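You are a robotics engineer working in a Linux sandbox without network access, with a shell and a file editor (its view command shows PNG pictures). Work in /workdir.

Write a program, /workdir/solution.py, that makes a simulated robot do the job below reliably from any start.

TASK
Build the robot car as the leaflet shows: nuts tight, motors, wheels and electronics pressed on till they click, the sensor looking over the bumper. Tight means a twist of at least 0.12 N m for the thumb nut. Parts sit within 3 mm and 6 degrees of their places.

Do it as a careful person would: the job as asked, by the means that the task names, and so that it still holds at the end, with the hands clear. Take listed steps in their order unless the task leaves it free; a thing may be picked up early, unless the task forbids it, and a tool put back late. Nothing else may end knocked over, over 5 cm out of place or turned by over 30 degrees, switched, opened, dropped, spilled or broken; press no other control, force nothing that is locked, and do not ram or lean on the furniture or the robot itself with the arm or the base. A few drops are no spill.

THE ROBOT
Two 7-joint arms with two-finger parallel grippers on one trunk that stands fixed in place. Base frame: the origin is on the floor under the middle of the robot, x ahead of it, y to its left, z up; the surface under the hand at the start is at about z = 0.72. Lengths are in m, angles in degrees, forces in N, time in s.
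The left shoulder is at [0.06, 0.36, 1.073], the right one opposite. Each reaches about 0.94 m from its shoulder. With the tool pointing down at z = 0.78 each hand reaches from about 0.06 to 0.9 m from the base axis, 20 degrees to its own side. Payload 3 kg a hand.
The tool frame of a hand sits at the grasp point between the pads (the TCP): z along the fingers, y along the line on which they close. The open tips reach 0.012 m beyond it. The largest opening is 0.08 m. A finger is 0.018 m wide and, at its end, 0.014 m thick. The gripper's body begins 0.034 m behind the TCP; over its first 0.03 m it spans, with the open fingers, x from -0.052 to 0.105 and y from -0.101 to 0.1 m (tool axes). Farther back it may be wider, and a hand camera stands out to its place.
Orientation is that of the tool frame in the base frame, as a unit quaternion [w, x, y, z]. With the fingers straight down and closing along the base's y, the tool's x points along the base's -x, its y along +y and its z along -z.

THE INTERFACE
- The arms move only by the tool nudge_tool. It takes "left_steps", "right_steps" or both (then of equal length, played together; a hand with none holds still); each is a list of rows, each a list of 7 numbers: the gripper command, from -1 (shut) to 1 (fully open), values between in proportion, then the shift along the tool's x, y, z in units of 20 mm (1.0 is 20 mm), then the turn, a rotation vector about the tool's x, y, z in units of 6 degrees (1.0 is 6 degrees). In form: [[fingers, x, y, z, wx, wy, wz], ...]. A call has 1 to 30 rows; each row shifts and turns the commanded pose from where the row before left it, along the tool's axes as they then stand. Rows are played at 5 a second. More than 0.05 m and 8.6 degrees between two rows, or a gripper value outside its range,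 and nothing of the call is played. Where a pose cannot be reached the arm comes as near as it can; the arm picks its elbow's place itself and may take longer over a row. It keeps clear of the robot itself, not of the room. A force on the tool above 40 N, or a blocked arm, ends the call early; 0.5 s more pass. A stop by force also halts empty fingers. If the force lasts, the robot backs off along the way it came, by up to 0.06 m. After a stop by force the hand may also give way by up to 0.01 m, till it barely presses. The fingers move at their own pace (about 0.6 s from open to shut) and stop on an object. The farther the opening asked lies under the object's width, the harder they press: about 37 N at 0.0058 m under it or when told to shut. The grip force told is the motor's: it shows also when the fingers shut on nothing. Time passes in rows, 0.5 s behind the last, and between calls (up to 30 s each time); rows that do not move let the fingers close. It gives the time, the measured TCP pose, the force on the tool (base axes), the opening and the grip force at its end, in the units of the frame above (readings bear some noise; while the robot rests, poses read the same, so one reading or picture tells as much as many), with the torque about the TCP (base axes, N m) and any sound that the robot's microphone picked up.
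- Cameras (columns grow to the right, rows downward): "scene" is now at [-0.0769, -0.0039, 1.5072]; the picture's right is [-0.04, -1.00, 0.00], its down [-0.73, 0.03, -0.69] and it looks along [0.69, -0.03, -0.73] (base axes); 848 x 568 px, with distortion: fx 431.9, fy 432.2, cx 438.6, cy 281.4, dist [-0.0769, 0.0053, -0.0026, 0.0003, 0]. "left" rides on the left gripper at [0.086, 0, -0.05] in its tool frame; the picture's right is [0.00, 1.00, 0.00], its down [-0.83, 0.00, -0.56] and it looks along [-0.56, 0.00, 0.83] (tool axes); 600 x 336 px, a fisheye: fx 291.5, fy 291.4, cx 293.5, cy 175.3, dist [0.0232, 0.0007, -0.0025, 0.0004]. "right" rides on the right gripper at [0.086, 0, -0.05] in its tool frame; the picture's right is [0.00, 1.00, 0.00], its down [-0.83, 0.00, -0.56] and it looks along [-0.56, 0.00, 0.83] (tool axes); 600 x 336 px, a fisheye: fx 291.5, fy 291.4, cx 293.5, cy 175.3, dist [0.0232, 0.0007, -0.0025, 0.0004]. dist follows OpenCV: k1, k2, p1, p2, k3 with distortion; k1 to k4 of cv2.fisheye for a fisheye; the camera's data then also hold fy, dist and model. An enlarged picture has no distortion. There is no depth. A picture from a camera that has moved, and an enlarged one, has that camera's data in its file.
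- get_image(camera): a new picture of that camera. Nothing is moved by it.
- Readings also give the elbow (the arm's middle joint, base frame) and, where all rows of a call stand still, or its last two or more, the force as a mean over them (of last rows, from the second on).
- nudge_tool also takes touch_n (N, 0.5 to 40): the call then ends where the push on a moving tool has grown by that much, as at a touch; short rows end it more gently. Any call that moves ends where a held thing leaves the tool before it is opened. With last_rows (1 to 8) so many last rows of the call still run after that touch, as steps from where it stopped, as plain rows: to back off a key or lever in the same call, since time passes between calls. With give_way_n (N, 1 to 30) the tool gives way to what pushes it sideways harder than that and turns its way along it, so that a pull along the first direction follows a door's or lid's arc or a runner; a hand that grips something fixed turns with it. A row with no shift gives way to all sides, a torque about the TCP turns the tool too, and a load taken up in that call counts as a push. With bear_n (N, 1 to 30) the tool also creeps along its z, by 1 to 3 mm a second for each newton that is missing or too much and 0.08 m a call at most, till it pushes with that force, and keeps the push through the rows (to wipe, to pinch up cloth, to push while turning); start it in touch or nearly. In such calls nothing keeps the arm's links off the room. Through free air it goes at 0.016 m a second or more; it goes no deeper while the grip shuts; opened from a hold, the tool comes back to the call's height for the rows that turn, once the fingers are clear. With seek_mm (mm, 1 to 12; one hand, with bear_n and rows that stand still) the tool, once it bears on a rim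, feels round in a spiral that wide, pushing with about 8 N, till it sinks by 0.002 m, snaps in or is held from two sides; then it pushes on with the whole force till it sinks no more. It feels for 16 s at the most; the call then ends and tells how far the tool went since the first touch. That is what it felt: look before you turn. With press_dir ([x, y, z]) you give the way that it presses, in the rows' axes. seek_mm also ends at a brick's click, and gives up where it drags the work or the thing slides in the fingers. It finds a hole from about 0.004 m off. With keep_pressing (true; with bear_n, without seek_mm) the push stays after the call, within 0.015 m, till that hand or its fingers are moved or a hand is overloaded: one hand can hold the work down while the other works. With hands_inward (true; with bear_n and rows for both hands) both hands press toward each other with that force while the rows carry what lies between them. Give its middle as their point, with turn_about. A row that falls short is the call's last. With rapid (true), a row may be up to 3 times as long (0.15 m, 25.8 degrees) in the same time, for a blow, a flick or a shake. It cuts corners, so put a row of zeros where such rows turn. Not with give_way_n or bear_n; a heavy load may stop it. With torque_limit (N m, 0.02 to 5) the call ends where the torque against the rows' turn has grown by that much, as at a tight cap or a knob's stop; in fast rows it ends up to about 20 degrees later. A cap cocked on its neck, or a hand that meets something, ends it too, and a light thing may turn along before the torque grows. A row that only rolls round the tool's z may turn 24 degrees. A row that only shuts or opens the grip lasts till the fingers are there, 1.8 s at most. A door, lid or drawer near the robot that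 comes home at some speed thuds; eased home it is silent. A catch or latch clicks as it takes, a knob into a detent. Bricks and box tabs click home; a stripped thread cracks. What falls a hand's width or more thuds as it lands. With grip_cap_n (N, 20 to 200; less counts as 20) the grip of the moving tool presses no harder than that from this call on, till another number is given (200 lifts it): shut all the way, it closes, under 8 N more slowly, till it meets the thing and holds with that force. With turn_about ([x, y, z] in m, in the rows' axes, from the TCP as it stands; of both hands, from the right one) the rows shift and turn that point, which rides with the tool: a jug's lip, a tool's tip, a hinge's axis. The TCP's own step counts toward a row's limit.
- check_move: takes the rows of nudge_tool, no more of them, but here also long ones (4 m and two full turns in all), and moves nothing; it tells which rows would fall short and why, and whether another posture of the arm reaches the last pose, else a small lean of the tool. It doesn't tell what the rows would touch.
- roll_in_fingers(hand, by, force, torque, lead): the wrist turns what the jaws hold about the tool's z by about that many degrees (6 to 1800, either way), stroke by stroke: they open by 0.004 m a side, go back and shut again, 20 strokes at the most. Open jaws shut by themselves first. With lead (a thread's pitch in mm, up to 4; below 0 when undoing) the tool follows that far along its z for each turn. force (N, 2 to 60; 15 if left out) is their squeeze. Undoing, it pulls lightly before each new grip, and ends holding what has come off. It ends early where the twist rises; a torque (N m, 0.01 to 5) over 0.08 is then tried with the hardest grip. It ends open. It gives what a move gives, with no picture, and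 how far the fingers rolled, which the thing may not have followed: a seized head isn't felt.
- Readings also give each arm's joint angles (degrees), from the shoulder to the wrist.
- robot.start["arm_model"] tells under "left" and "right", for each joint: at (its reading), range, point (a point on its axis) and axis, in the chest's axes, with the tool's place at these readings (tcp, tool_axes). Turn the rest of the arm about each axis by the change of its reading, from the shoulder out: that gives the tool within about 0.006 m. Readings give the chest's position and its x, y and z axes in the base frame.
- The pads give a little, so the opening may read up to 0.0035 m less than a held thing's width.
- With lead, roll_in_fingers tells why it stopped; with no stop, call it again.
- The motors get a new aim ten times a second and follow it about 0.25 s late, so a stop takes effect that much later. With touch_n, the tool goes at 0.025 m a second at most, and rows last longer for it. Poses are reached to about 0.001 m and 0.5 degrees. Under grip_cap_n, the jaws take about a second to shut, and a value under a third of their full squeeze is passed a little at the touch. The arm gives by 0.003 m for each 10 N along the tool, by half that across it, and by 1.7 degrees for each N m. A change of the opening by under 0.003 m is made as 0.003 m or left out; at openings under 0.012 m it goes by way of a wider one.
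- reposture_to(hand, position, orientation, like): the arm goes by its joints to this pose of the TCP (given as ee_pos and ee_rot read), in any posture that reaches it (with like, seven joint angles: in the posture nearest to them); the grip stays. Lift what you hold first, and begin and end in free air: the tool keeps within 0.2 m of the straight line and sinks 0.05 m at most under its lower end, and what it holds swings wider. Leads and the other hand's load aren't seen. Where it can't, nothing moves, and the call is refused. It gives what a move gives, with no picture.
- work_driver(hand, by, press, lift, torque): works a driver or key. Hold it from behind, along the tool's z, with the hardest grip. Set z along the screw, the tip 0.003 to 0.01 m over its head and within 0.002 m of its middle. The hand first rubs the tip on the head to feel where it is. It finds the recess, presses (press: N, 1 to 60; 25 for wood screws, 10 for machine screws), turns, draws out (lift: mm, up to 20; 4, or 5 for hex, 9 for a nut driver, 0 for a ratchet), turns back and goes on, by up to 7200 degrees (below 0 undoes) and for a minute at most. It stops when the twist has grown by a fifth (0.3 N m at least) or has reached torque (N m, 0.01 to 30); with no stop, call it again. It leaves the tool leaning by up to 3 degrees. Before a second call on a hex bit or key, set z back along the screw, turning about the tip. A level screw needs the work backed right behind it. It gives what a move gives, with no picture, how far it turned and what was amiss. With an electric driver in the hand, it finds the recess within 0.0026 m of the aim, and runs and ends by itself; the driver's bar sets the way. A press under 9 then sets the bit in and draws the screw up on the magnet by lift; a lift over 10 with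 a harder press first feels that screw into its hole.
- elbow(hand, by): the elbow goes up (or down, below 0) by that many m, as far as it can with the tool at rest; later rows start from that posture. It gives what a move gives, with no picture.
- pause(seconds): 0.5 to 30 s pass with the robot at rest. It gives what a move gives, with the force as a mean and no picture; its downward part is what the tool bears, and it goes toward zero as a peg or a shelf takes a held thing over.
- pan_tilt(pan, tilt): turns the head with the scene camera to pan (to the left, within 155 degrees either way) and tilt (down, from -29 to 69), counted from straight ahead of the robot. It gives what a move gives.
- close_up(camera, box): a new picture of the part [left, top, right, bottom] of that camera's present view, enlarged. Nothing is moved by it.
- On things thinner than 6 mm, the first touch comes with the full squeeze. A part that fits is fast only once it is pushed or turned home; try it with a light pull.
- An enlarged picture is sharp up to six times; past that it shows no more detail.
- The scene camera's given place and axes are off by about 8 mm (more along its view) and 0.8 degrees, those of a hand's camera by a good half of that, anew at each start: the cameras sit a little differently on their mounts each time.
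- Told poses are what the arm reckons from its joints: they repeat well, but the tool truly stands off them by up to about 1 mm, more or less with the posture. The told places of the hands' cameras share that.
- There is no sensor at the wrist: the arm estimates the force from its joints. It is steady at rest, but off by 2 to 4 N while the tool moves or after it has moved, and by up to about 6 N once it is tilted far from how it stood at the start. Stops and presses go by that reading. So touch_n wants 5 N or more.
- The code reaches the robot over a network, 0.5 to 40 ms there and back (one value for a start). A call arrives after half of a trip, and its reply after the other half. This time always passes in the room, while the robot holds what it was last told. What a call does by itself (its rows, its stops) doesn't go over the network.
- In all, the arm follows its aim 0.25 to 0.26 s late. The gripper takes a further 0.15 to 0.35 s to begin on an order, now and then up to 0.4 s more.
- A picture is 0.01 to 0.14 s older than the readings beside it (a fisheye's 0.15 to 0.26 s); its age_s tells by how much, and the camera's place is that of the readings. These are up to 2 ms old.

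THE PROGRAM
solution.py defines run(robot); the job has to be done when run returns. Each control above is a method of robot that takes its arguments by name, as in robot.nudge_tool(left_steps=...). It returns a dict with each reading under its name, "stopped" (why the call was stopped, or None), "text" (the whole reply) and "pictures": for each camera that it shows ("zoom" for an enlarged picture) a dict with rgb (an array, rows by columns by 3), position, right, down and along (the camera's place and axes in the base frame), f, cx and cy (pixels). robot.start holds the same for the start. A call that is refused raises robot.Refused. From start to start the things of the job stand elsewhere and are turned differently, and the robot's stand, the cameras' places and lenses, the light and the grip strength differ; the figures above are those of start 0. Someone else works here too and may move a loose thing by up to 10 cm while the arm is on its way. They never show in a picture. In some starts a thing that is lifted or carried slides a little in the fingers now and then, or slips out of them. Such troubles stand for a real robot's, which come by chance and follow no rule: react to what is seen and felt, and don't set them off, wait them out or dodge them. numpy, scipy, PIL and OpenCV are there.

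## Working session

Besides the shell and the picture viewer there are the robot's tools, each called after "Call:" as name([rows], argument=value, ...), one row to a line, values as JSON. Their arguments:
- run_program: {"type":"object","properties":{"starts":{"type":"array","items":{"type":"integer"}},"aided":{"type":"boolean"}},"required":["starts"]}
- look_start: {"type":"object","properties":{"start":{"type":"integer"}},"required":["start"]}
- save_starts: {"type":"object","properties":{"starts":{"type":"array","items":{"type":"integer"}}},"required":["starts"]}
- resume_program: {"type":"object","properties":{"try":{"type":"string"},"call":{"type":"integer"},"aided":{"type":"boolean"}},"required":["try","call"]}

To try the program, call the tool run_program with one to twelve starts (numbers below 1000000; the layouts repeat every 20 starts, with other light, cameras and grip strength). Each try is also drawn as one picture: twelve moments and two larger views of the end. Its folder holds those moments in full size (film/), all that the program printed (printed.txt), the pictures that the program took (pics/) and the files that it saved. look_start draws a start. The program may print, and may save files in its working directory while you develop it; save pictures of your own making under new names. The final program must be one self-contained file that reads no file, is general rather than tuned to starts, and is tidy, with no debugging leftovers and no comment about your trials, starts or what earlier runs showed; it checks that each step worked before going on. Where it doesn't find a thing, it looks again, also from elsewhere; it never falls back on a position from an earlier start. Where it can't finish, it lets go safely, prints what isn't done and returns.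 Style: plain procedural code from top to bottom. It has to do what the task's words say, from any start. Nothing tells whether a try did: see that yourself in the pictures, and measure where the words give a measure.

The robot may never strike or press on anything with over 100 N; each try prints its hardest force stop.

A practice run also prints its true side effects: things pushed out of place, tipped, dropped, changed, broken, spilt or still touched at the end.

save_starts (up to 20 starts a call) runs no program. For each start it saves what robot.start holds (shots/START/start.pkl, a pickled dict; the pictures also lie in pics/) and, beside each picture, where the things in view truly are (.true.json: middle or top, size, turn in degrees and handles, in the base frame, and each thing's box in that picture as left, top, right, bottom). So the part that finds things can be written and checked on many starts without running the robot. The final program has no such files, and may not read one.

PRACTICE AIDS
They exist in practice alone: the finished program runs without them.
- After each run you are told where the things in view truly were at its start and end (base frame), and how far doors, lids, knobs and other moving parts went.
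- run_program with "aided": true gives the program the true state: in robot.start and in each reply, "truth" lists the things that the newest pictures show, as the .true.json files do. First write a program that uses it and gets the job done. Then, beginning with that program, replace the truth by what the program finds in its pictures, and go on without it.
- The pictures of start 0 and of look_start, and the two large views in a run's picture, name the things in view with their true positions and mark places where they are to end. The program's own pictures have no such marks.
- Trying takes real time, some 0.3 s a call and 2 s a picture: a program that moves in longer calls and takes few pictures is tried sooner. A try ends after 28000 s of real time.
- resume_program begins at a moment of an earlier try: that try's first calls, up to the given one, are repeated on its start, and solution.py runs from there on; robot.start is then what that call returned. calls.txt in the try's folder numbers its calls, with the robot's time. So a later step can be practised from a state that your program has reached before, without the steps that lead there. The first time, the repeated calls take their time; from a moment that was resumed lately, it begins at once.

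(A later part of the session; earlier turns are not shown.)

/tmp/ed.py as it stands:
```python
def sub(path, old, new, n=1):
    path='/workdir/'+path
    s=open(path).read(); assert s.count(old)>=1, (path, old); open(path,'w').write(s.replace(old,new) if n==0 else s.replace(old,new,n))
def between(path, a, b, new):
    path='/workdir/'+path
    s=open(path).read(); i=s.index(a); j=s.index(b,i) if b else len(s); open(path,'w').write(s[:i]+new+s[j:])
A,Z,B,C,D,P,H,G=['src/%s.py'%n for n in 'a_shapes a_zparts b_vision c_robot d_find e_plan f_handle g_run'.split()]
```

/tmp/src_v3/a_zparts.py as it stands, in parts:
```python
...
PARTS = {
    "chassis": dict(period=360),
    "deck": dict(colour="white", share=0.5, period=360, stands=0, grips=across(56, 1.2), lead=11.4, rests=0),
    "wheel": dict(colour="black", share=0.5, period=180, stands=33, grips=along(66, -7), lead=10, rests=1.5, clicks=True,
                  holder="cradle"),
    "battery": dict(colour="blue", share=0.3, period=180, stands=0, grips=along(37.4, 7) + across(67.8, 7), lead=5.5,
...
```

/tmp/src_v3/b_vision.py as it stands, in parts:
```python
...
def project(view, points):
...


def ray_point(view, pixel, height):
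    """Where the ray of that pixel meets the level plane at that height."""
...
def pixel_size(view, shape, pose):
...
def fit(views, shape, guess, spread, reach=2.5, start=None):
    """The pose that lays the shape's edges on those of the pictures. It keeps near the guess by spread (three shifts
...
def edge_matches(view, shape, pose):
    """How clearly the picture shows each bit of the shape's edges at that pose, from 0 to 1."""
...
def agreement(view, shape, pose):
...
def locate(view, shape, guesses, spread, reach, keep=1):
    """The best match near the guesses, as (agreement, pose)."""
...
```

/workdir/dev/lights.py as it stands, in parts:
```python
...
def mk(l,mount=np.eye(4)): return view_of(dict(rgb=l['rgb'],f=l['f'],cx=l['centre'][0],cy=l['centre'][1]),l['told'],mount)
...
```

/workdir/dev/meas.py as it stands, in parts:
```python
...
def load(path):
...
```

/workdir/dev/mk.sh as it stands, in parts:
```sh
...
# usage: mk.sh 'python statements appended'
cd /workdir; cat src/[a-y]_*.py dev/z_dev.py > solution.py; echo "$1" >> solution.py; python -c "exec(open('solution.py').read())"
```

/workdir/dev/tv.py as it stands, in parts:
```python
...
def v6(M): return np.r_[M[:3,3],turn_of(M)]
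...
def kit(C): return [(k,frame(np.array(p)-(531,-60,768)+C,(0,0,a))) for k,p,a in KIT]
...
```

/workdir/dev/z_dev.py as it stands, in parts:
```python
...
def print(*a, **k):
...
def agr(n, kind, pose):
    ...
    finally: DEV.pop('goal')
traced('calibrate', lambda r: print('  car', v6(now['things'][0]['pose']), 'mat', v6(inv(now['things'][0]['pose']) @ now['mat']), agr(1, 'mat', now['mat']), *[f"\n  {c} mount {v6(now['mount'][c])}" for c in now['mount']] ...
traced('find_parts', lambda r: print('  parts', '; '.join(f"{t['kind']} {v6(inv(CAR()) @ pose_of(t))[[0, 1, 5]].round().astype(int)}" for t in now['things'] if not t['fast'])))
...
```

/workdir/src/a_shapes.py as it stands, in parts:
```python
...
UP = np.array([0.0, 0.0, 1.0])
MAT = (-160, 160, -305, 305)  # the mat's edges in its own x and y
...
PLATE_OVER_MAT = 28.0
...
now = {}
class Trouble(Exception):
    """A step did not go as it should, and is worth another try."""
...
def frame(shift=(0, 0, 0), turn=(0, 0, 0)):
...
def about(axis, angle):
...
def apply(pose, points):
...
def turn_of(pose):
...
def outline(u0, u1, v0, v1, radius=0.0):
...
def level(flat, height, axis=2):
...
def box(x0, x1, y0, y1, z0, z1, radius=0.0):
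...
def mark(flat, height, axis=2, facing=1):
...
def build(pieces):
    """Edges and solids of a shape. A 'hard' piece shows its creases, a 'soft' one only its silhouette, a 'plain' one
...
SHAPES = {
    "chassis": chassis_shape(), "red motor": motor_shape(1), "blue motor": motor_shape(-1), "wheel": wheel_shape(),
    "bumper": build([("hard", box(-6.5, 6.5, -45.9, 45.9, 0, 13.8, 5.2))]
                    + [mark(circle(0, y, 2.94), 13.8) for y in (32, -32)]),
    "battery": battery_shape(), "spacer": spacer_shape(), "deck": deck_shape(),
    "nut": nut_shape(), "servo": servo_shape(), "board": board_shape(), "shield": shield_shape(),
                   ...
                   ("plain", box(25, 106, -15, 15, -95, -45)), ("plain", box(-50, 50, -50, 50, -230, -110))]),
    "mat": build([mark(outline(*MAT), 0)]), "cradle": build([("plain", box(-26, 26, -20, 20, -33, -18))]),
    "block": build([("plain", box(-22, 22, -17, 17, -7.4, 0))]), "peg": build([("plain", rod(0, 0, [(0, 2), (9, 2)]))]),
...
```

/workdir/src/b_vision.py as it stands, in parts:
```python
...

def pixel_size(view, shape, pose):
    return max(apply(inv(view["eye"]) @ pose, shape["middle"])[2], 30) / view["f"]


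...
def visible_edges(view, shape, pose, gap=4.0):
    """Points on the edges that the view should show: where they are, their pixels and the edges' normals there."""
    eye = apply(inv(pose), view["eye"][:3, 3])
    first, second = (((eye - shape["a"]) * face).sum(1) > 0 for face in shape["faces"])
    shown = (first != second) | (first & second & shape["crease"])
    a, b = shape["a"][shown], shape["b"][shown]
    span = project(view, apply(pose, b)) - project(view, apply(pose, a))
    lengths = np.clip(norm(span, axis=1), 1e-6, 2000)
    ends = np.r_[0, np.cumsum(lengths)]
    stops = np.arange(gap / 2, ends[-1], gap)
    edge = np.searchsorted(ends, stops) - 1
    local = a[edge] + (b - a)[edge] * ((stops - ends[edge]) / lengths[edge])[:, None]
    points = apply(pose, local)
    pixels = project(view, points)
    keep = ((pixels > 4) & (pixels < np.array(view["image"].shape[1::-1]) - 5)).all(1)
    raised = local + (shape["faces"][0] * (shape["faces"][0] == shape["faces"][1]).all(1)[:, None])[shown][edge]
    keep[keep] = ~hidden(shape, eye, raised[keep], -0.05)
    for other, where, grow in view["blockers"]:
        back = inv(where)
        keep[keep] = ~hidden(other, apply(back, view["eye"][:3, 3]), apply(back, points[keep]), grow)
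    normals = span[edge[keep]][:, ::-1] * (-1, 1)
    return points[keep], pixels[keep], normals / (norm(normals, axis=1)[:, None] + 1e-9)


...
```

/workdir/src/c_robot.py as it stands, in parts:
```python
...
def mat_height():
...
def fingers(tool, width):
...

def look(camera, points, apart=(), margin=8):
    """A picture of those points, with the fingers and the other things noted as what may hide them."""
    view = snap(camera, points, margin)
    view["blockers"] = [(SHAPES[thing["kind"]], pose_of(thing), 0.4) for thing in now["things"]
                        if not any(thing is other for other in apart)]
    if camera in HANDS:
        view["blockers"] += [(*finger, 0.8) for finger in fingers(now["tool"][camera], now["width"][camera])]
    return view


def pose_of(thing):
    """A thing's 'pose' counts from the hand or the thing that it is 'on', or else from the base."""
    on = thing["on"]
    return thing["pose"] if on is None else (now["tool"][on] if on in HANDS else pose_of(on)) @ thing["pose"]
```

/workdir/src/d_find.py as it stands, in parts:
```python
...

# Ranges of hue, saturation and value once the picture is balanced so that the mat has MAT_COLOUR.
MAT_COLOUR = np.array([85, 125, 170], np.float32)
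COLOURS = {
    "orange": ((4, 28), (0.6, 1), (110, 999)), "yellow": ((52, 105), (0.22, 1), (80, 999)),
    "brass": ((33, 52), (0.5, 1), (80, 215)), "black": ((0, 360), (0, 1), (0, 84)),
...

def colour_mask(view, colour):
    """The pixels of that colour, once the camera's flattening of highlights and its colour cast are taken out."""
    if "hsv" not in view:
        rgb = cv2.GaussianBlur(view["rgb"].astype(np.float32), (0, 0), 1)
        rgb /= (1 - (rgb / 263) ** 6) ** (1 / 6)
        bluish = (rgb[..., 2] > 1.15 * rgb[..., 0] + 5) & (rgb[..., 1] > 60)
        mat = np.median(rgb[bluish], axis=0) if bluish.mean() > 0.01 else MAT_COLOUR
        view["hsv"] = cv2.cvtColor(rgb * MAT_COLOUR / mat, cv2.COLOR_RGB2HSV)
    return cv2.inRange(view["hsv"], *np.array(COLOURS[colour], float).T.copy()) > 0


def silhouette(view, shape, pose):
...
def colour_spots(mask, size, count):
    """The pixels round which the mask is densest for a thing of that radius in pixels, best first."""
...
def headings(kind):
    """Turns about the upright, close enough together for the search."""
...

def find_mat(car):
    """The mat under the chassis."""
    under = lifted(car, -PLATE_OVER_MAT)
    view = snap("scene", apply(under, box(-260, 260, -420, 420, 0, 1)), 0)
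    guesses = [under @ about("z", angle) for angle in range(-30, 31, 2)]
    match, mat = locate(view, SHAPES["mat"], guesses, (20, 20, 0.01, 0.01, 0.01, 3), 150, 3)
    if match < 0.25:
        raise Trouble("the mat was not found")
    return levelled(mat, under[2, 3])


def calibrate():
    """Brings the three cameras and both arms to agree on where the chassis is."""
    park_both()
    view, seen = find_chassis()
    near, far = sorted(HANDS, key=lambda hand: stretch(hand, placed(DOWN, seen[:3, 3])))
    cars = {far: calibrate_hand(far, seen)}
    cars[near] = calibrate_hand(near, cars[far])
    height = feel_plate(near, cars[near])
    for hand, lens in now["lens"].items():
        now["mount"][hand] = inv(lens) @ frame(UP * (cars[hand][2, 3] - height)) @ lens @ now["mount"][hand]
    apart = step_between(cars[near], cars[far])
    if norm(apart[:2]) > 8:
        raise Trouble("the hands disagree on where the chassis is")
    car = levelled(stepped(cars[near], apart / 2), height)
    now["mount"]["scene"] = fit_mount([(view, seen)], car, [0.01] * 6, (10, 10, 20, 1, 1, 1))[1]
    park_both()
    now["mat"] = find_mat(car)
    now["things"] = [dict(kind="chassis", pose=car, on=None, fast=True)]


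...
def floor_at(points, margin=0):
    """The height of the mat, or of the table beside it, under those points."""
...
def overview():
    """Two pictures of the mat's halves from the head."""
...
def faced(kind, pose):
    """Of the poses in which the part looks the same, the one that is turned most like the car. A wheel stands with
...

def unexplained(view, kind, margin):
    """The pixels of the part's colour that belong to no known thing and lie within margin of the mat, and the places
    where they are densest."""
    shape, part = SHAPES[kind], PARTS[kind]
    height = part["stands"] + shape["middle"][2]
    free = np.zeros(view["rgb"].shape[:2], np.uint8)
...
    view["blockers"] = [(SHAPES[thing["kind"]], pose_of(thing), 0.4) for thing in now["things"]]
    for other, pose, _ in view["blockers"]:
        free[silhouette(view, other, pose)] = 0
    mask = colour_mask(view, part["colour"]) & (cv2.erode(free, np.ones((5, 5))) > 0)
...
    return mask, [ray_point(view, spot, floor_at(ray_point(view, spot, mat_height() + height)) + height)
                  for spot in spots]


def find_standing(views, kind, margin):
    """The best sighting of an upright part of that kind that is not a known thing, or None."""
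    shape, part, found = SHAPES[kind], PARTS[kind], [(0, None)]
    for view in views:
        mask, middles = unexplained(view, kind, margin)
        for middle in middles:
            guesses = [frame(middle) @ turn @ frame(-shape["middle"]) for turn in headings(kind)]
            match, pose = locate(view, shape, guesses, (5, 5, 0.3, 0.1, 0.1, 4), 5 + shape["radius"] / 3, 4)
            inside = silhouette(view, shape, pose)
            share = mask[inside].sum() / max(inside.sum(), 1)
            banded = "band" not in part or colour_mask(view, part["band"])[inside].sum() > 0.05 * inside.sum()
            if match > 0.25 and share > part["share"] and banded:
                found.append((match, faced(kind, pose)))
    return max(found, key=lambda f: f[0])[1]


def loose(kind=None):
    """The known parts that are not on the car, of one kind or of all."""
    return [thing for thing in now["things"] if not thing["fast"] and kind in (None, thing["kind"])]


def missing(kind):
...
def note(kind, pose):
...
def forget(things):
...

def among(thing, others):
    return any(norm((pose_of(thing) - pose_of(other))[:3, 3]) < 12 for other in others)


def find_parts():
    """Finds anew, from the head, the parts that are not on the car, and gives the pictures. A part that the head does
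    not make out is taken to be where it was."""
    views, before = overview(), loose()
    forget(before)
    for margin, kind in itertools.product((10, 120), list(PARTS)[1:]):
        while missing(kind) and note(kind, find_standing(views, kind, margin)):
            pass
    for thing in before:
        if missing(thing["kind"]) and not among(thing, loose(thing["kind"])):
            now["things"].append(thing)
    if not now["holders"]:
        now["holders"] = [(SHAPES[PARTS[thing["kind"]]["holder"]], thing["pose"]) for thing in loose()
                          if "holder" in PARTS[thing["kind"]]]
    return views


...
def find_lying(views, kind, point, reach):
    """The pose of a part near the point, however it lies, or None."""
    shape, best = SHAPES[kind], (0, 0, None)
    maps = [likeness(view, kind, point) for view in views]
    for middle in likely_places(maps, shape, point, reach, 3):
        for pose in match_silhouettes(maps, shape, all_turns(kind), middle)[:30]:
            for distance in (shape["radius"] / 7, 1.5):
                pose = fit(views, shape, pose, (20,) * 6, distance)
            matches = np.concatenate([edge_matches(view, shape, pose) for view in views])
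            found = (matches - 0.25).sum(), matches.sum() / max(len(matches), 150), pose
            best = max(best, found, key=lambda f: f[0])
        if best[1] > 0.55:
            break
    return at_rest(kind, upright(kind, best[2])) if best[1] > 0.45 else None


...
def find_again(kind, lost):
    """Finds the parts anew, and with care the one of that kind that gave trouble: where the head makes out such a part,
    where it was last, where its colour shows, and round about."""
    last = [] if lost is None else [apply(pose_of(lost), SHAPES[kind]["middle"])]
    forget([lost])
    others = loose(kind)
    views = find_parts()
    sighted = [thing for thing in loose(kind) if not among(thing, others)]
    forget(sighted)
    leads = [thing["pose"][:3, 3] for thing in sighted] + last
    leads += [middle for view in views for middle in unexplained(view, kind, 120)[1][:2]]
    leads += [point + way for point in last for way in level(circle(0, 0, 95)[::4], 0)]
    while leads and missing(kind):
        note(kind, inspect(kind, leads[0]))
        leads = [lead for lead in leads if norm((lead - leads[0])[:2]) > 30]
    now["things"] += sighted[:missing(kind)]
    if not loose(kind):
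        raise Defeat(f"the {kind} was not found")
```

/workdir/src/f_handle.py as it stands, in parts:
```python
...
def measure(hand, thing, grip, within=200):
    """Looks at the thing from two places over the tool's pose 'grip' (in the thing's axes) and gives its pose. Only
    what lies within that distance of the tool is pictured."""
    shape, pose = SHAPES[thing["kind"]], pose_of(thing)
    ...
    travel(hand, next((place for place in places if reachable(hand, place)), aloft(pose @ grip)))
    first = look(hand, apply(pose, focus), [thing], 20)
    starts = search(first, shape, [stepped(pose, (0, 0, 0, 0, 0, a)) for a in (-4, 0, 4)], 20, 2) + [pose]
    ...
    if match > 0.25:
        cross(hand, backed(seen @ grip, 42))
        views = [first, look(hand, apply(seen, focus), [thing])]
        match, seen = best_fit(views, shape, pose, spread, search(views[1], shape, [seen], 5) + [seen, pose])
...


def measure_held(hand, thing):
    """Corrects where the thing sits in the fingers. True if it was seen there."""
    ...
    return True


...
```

```bash
cd /workdir; python - <<'E'
exec(open('/tmp/ed.py').read())
sub(D,'"orange": ((4, 28), (0.6, 1), (110, 999))','"orange": ((4, 28), (0.55, 1), (110, 999))')
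between(D,'def find_standing','def loose','''def shows(view, kind, pose):
    """How well a head picture shows a part of that kind in that pose; 0 where the colours are wrong."""
    shape, part = SHAPES[kind], PARTS[kind]
    inside = silhouette(view, shape, pose)
    wanted = [(part["colour"], part["share"])] + [(part.get("band"), 0.04)] * ("band" in part)
    coloured = all(colour_mask(view, colour)[inside].sum() > share * inside.sum() for colour, share in wanted)
    return agreement(view, shape, pose) if coloured else 0


def find_standing(views, kind, margin):
    """The best sighting of an upright part of that kind that is not a known thing, or None."""
    shape, found = SHAPES[kind], [(SHOWN, None)]
    for view in views:
        for middle in unexplained(view, kind, margin):
            guesses = [frame(middle) @ turn @ frame(-shape["middle"]) for turn in headings(kind)]
            pose = locate(view, shape, guesses, (5, 5, 0.3, 0.1, 0.1, 4), 5 + shape["radius"] / 2, 4)[1]
            if not among(pose, now["things"][1:]):
                found.append((shows(view, kind, pose), faced(kind, pose)))
    return max(found, key=lambda f: f[0])[1]


''')
between(D,'def unexplained','def shows','''def unexplained(view, kind, margin):
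    """The places within margin of the mat where the part's colour shows and belongs to no known thing."""
    shape, part = SHAPES[kind], PARTS[kind]
    height = part["stands"] + shape["middle"][2]
    free = np.zeros(view["rgb"].shape[:2], np.uint8)
    region = level(outline(MAT[0] - margin, MAT[1] + 10, MAT[2] - margin, MAT[3] + margin), height)
    cv2.fillConvexPoly(free, project(view, apply(now["mat"], region)).astype(np.int32), 1)
    view["blockers"] = blockers()
    for other, pose, _ in view["blockers"]:
        free[silhouette(view, other, pose)] = 0
    mask = colour_mask(view, part["colour"]) & (cv2.erode(free, np.ones((5, 5))) > 0)
    spots = colour_spots(mask, shape["radius"] / pixel_size(view, SHAPES["mat"], now["mat"]), 6)
    return [ray_point(view, spot, floor_at(ray_point(view, spot, mat_height() + height)) + height) for spot in spots]


''')
between(D,'def among','    if not now["holders"]','''def among(pose, things):
    return any(norm((pose - pose_of(thing))[:3, 3]) < 12 for thing in things)


def still_there(views, thing):
    shape = SHAPES[thing["kind"]]
    views = [dict(view, blockers=blockers(thing)) for view in views]
    poses = [fit([view], shape, pose_of(thing), (2, 2, 0.3, 0.1, 0.1, 1), 2) for view in views]
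    return any(shows(view, thing["kind"], pose) > SHOWN for view, pose in zip(views, poses))


def find_parts():
    """Finds from the head the parts that are not on the car and not where they were, and gives the pictures. A part
    that the head makes out nowhere is taken to be where it was."""
    views = overview()
    unseen = [thing for thing in loose() if not still_there(views, thing)]
    forget(unseen)
    for margin, kind in itertools.product((10, 120), list(PARTS)[1:]):
        while missing(kind) and note(kind, find_standing(views, kind, margin)):
            pass
    for thing in unseen:
        if missing(thing["kind"]) and not among(pose_of(thing), loose(thing["kind"])):
            now["things"].append(thing)
''')
sub(D,'if not among(thing, others)]','if not among(thing["pose"], others)]')
sub(D,'unexplained(view, kind, 120)[1][:2]','unexplained(view, kind, 120)[:2]')
sub(D,'''def colour_mask(''','''def colour_mask(''')
sub(D,'''# Ranges of hue''','''SHOWN = 0.4  # the least agreement at which a head picture counts as showing a part

# Ranges of hue''')
between(C,'def look(','def pose_of','''def blockers(apart=None):
    return [(SHAPES[thing["kind"]], pose_of(thing), 0.4) for thing in now["things"] if thing is not apart]


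def look(hand, points, apart=None, margin=8):
    """A hand's picture of those points, with its fingers and all but one thing noted as what may hide them."""
    own = [(*finger, 0.8) for finger in fingers(now["tool"][hand], now["width"][hand])]
    view = snap(hand, points, margin)
    view["blockers"] = blockers(apart) + own
    return view


''')
sub(H,'[thing], 20)','thing, 20)'); sub(H,', [thing])',', thing)',0)
E
grep -n "\[thing\]" src/*.py
cat > dev/tl.py <<'E'
"""Offline test of the head's finding under many lights."""
exec(open('/workdir/dev/lights.py').read().split("out={}")[0])
D=pickle.load(open('/tmp/lights.pkl','rb')); rng=np.random.default_rng(int(sys.argv[2]))
def relight(l,P):
    if P is None: return l
    x=cv2.GaussianBlur(l['rgb'].astype(np.float32),(0,0),P[2])*P[0]*P[1]; x=x+rng.normal(0,P[3],x.shape); return dict(l,rgb=np.clip(x,0,255).astype(np.uint8))
_fs=find_standing; _shows=shows
for n in [k for k in D if re.match(sys.argv[1],k)]:
    d=D[n]; t0=time.time(); P=None
    if int(sys.argv[2]):
        g=np.median(d['views'][0]['rgb'][...,1]); P=(rng.uniform(.7,1.35)*140/g,rng.uniform(.88,1.12,3),rng.uniform(.3,1.5),rng.uniform(0,4))
    now.update(things=[dict(kind='chassis',pose=d['car'],on=None,fast=True)],holders=[],mat=d['car']@frame((-24.5,0,-28))); s=''
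    if 'matview' in d:
        snap=lambda *a: mk(relight(d['matview'],P),d['mount']); m=find_mat(d['car']); s=f"mat {v6(inv(d['car'])@m)[[0,1,5]].round(1)} {agreement(snap(),SHAPES['mat'],m):.2f}"
    views=[mk(relight(l,P),d['mount']) for l in d['views']]; overview=lambda: views; K=kit(d['car'][:3,3]); log=[]
    def good(kind,pose):
        e=min(((norm((pose-p)[:3,3]),abs((turn_of(inv(p)@pose)[2]+PARTS[k]['period']/2)%PARTS[k]['period']-PARTS[k]['period']/2)) for k,p in K if k==kind)); return e[0]<5 and e[1]<7
    def shows(v,k,p):
        r=_shows(v,k,p); log.append((k,r,good(k,p))); return r
    find_parts()
    bad=[t['kind'] for t in loose() if not good(t['kind'],t['pose'])]; miss=[k for k in list(PARTS)[1:] if missing(k)]
    tr={}
    for k,r,g in log:
        if g: tr[k]=max(tr.get(k,0),r)
    lo=min(tr,key=tr.get); fa=max([(r,k) for k,r,g in log if not g]+[(0,'')]); k0=len(log); still=[t['kind'] for t in loose() if not still_there(views,t)]
    print(n,s,'BAD' if bad else '',bad,'MISS' if miss else '',miss,f'low {lo} {tr[lo]:.2f} false {fa[1]} {fa[0]:.2f} gone {still} {time.time()-t0:.0f}s',flush=True)
E
(python dev/tl.py 'z1' 0 > /tmp/o1 2>&1 &  python dev/tl.py 'z[6-9]' 0 > /tmp/o2 2>&1; wait); cat /tmp/o1 /tmp/o2
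```

```text
src/f_handle.py:148:        forget([thing])
Traceback (most recent call last):
  File "/workdir/dev/tl.py", line 14, in <module>
    snap=lambda *a: mk(relight(d['matview'],P),d['mount']); m=find_mat(d['car']); s=f"mat {v6(inv(d['car'])@m)[[0,1,5]].round(1)} {agreement(snap(),SHAPES['mat'],m):.2f}"
                                                              ~~~~~~~~^^^^^^^^^^
  File "/workdir/src/d_find.py", line 120, in find_mat
    raise Trouble("the mat was not found")
Trouble: the mat was not found
z8   []  [] low servo 0.53 false sensor 0.42 gone [] 17s
z64   []  [] low servo 0.47 false sensor 0.41 gone [] 15s
z67   []  [] low servo 0.50 false wheel 0.46 gone [] 19s
z69   []  [] low blue motor 0.53 false wheel 0.38 gone [] 18s
z70  BAD ['deck']  [] low servo 0.52 false deck 0.79 gone [] 14s
z71   []  [] low blue motor 0.53 false wheel 0.52 gone [] 13s
Traceback (most recent call last):
  File "/workdir/dev/tl.py", line 14, in <module>
    snap=lambda *a: mk(relight(d['matview'],P),d['mount']); m=find_mat(d['car']); s=f"mat {v6(inv(d['car'])@m)[[0,1,5]].round(1)} {agreement(snap(),SHAPES['mat'],m):.2f}"
                                                              ~~~~~~~~^^^^^^^^^^
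  File "/workdir/src/d_find.py", line 120, in find_mat
    raise Trouble("the mat was not found")
Trouble: the mat was not found
```

```bash
cd /workdir; cat > /tmp/rev.py <<'E'
exec(open('/workdir/dev/lights.py').read().split("out={}")[0])
D=pickle.load(open('/tmp/lights.pkl','rb')); R={}
for n in [k for k in D if k[0]=='z']:
    d=D[n]; K=kit(d['car'][:3,3]); views=[mk(l,d['mount']) for l in d['views']]
    for k,p in K:
        if PARTS[k]['period']<360: continue
        sh=SHAPES[k]; v=views[0 if p[1,3]>d['car'][1,3] else 1]; m=frame(sh['middle'])
        a=locate(v,sh,[p@about('z',t) for t in(-3,0,3)],(5,5,.3,.1,.1,4),6,2); b=locate(v,sh,[p@m@about('z',180+t)@inv(m) for t in(-3,0,3)],(5,5,.3,.1,.1,4),8,2)
        R.setdefault(k,[]).append((a[0],b[0]))
        if n=='z70' and k=='deck': print(a[0],b[0],v6(inv(p)@a[1]))
for k,r in R.items(): r=np.array(r); print(k,r[:,0].min().round(2),r[:,1].max().round(2),'margin',np.percentile(r[:,0]-r[:,1],[0,50]).round(2))
d=D['z70']; now.update(things=[dict(kind='chassis',pose=d['car'],on=None,fast=True)],holders=[],mat=d['car']@frame((-24.5,0,-28))); views=[mk(l,d['mount']) for l in d['views']]
print(v6(inv(d['car'])@find_standing(views,'deck',10)))
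E
python /tmp/rev.py
```

```text
0.60071397 0.5143235 [ 0.58  0.35  0.02 -0.02 -0.02 -0.04]
red motor 0.52 0.32 margin [0.25 0.39]
blue motor 0.49 0.33 margin [0.22 0.32]
servo 0.44 0.43 margin [0.07 0.14]
sensor 0.54 0.44 margin [0.18 0.25]
deck 0.54 0.56 margin [0.07 0.09]
board 0.53 0.53 margin [0.09 0.13]
shield 0.53 0.49 margin [0.12 0.17]
[ 171.31 -187.2   -28.     -0.     -0.     71.43]
```

```bash
cd /workdir; python - <<'E'
exec(open('/tmp/ed.py').read())
between(D,'def find_mat','def calibrate()','''def find_mat(height):
    """The mat as the head camera sees it at that height, with its x ahead."""
    view = snap("scene", apply(now["mat"], box(-260, 260, -420, 420, 0, 1)), 0)
    mask = cv2.morphologyEx(colour_mask(view, "mat").astype(np.uint8), cv2.MORPH_OPEN, np.ones((7, 7)))
    for contour in cv2.findContours(mask, cv2.RETR_EXTERNAL, cv2.CHAIN_APPROX_SIMPLE)[0]:
        rim = [ray_point(view, pixel, height)[:2] for pixel in cv2.convexHull(contour)[:, 0]]
        middle, size, angle = cv2.minAreaRect(np.float32(rim))
        if np.allclose(sorted(size), (MAT[1] - MAT[0], MAT[3] - MAT[2]), atol=25):
            return frame((*middle, height), UP * ((angle + 45) % 90 - 45))
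    raise Trouble("the mat was not found")


''')
sub(D,'''    now["mat"] = find_mat(car)
''','''    now["mat"] = find_mat(car)
''')
sub(D,'''def find_mat(height):
    """The mat as the head camera sees it at that height, with its x ahead."""
    view = snap("scene", apply(now["mat"], box(-260, 260, -420, 420, 0, 1)), 0)
''','''def find_mat(car):
    """The mat under the chassis, with its x ahead."""
    height = car[2, 3] - PLATE_OVER_MAT
    view = snap("scene", box(-260, 260, -420, 420, 0, 1) + np.r_[car[:2, 3], height], 0)
''')
sub(A,'''    "mat": build([mark(outline(*MAT), 0)]), "cradle"''','''    "cradle"''')
sub(D,'pixel_size(view, SHAPES["mat"], now["mat"])','pixel_size(view, shape, now["mat"])')
sub(D,'MAT[1] + 10, MAT[2] - margin','MAT[1] - 5, MAT[2] - margin')
sub(D,'''    return agreement(view, shape, pose) if coloured else 0''','''    framed = in_picture(view, project(view, apply(pose, shape["points"]))).mean()
    return agreement(view, shape, pose) * framed * coloured''')
sub(B,'''    keep = ((pixels > 4) & (pixels < np.array(view["image"].shape[1::-1]) - 5)).all(1)''','''    keep = in_picture(view, pixels)''')
sub(B,'''def pixel_size(''','''def in_picture(view, pixels):
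    return ((pixels > 4) & (pixels < np.array(view["image"].shape[1::-1]) - 5)).all(1)


def pixel_size(''')
between(D,'''    shape, found = SHAPES[kind], [(SHOWN, None)]''','def loose','''    shape, found, spread = SHAPES[kind], [(SHOWN, None)], (5, 5, 0.3, 0.1, 0.1, 4)
    for view in views:
        for middle in unexplained(view, kind, margin):
            guesses = [frame(middle) @ turn @ frame(-shape["middle"]) for turn in headings(kind)]
            pose = locate(view, shape, guesses, spread, 5 + shape["radius"] / 2, 4)[1]
            turned = locate(view, shape, [pose @ frame(shape["middle"] * (2, 2, 0), UP * 180)], spread, 8)[1]
            found += [(shows(view, kind, pose), faced(kind, pose)) for pose in (pose, turned)
                      if not among(pose, now["things"][1:])]
    return max(found, key=lambda f: f[0])[1]


''')
sub(D,'''            matches = np.concatenate([edge_matches(view, shape, pose) for view in views])
            found = (matches - 0.25).sum(), matches.sum() / max(len(matches), 150), pose
''','''            matches = [edge_matches(view, shape, pose) for view in views]
            usual = np.median([match.sum() / max(len(match), 50) for match in matches])
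            found = (np.concatenate(matches) - 0.25).sum() * (usual > 0.3), usual, pose
''')
sub('dev/z_dev.py'," agr(1, 'mat', now['mat']),","")
sub('dev/tl.py'," {agreement(snap(),SHAPES['mat'],m):.2f}","")
E
(python dev/tl.py 'z10' 0 > /tmp/o1 2>&1 &  python dev/tl.py 'z(11|[6-9])' 0 > /tmp/o2 2>&1; wait); cat /tmp/o1 /tmp/o2
```

```text
z100 mat [-24.4   0.3  -0. ]  []  [] low servo 0.52 false deck 0.53 gone [] 25s
z101 mat [-24.4   0.4  -0. ]  []  [] low servo 0.48 false deck 0.51 gone [] 24s
z102 mat [-24.5   0.2  -0. ]  []  [] low servo 0.55 false deck 0.56 gone [] 27s
z103 mat [-24.6   0.4  -0. ]  []  [] low servo 0.48 false board 0.48 gone [] 26s
z104 mat [-24.4   0.3   0. ]  []  [] low servo 0.56 false board 0.56 gone [] 26s
z105 mat [-24.4   0.5   0. ]  []  [] low servo 0.52 false wheel 0.60 gone [] 25s
z106 mat [-24.3   0.4   0.1]  []  [] low servo 0.46 false wheel 0.59 gone [] 26s
z107 mat [-24.6   0.3   0. ]  []  [] low servo 0.50 false deck 0.52 gone [] 18s
z108 mat [-24.3   0.5   0. ]  []  [] low servo 0.44 false deck 0.47 gone [] 15s
z109 mat [-24.4   0.4  -0. ]  []  [] low servo 0.44 false wheel 0.57 gone [] 15s
z110 mat [-24.4   0.5   0. ]  []  [] low servo 0.45 false deck 0.49 gone [] 26s
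z111 mat [-24.5   0.4  -0. ]  []  [] low servo 0.48 false deck 0.50 gone [] 24s
z8   []  [] low servo 0.53 false deck 0.56 gone [] 28s
z64   []  [] low servo 0.47 false deck 0.52 gone [] 26s
z67   []  [] low servo 0.51 false deck 0.51 gone [] 24s
z69   []  [] low blue motor 0.53 false wheel 0.55 gone [] 27s
z70   []  [] low servo 0.52 false wheel 0.54 gone [] 22s
z71   []  [] low blue motor 0.53 false wheel 0.58 gone [] 19s
z72 mat [-24.4   0.3  -0.1]  []  [] low servo 0.53 false wheel 0.59 gone [] 15s
z76 mat [-24.1   0.4  -0. ]  []  [] low blue motor 0.51 false wheel 0.50 gone [] 15s
```

```bash
cd /workdir; sed -i 's/^SHOWN = 0.4 /SHOWN = 0.35 /' src/d_find.py; (python dev/tl.py 'z10' 1 > /tmp/o1 2>&1 &  python dev/tl.py 'z(11|[6-9])' 2 > /tmp/o2 2>&1; wait); cat /tmp/o1 /tmp/o2; (python dev/tl.py 'w(7|9|235|248)$' 0 > /tmp/o1 2>&1 &  python dev/tl.py 'w(218|240|236|216)' 0 > /tmp/o2 2>&1; wait); cat /tmp/o1 /tmp/o2
```

```text
z100 mat [-24.4   0.5   0. ]  []  [] low servo 0.50 false wheel 0.56 gone [] 29s
z101 mat [-24.4   0.3  -0. ]  []  [] low servo 0.39 false deck 0.46 gone [] 23s
z102 mat [-24.3   0.2   0. ]  []  [] low servo 0.44 false wheel 0.57 gone [] 26s
z103 mat [-24.6   0.4  -0. ]  []  [] low servo 0.39 false deck 0.44 gone [] 23s
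z104 mat [-24.5   0.3  -0.1]  []  [] low servo 0.51 false deck 0.52 gone [] 18s
z105 mat [-24.4   0.4   0. ]  []  [] low servo 0.51 false wheel 0.61 gone [] 20s
z106 mat [-24.4   0.1  -0. ]  []  [] low servo 0.45 false wheel 0.59 gone [] 24s
z107 mat [-24.7   0.2   0. ]  []  [] low servo 0.47 false deck 0.52 gone [] 20s
z108 mat [-24.    0.5   0. ]  [] MISS ['deck'] low deck 0.00 false board 0.50 gone [] 28s
z109 mat [-24.4   0.7   0. ]  []  [] low blue motor 0.42 false wheel 0.49 gone [] 16s
z110 mat [-24.4   0.5   0. ]  []  [] low servo 0.36 false deck 0.44 gone [] 26s
z111 mat [-24.6   0.   -0. ]  []  [] low servo 0.48 false wheel 0.49 gone [] 18s
z8   []  [] low servo 0.49 false deck 0.53 gone [] 22s
z64   []  [] low servo 0.46 false wheel 0.50 gone [] 27s
z67   []  [] low servo 0.49 false wheel 0.61 gone [] 19s
z69   []  [] low blue motor 0.45 false wheel 0.49 gone [] 21s
z70   []  [] low servo 0.40 false deck 0.44 gone [] 21s
z71   []  [] low servo 0.48 false wheel 0.51 gone [] 22s
z72 mat [-24.4   0.5  -0. ]  []  [] low blue motor 0.48 false wheel 0.54 gone [] 28s
z76 mat [-24.1   0.4  -0. ]  [] MISS ['deck', 'red motor'] low deck 0.00 false wheel 0.45 gone [] 25s
w7  BAD ['wheel', 'wheel', 'sensor', 'spacer'] MISS ['red motor', 'blue motor', 'servo', 'spacer', 'nut'] low red motor 0.00 false wheel 0.56 gone [] 10s
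w9  BAD ['wheel'] MISS ['red motor', 'blue motor', 'servo', 'nut'] low red motor 0.00 false wheel 0.44 gone [] 11s
w235  BAD ['board', 'sensor'] MISS ['red motor', 'blue motor', 'nut'] low blue motor 0.00 false sensor 0.51 gone [] 12s
w248   [] MISS ['blue motor', 'servo', 'nut'] low servo 0.32 false board 0.45 gone ['nut'] 9s
w216  BAD ['wheel', 'shield', 'sensor', 'spacer'] MISS ['red motor', 'blue motor', 'spacer', 'nut'] low red motor 0.00 false wheel 0.54 gone ['sensor', 'spacer'] 8s
w218   [] MISS ['red motor', 'blue motor', 'servo'] low blue motor 0.00 false board 0.39 gone ['wheel', 'spacer'] 10s
w236   [] MISS ['blue motor', 'nut'] low blue motor 0.00 false shield 0.37 gone ['nut'] 9s
w240   [] MISS ['red motor', 'blue motor', 'servo', 'spacer', 'nut'] low red motor 0.00 false deck 0.39 gone [] 9s
```

```bash
cd /workdir; ls; wc -l src/*.py; ls dev; ls runs | tail -20; df -h /workdir | tail -1
```

```text
dev
pics
runs
shots
solution.py
src
start0
  303 src/a_shapes.py
   61 src/a_zparts.py
  203 src/b_vision.py
  216 src/c_robot.py
  395 src/d_find.py
  190 src/e_plan.py
  182 src/f_handle.py
   73 src/g_run.py
 1623 total
cal1.py
cal2.py
cal2b.pkl
cal3.pkl
cal3.py
e2.py
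e3.py
e4.py
e5.py
e6.py
fitparts.py
l.sh
lib0.py
lights.py
m8.py
meas.py
mk.sh
refit.py
sheet.py
tc.py
tl.py
tp.py
tv.py
vis.py
x_drop.py
x_drop2.py
x_light.py
z_cal.py
z_dev.py
027_start67
027_start69
027_start70
028_start64
029_start71
029_start72
030_start72
030_start76
031_start100
031_start101
031_start102
031_start103
031_start104
031_start105
031_start106
031_start107
031_start108
031_start109
031_start110
031_start111
/dev/vda        252G  5.7G   76G   8% /
```

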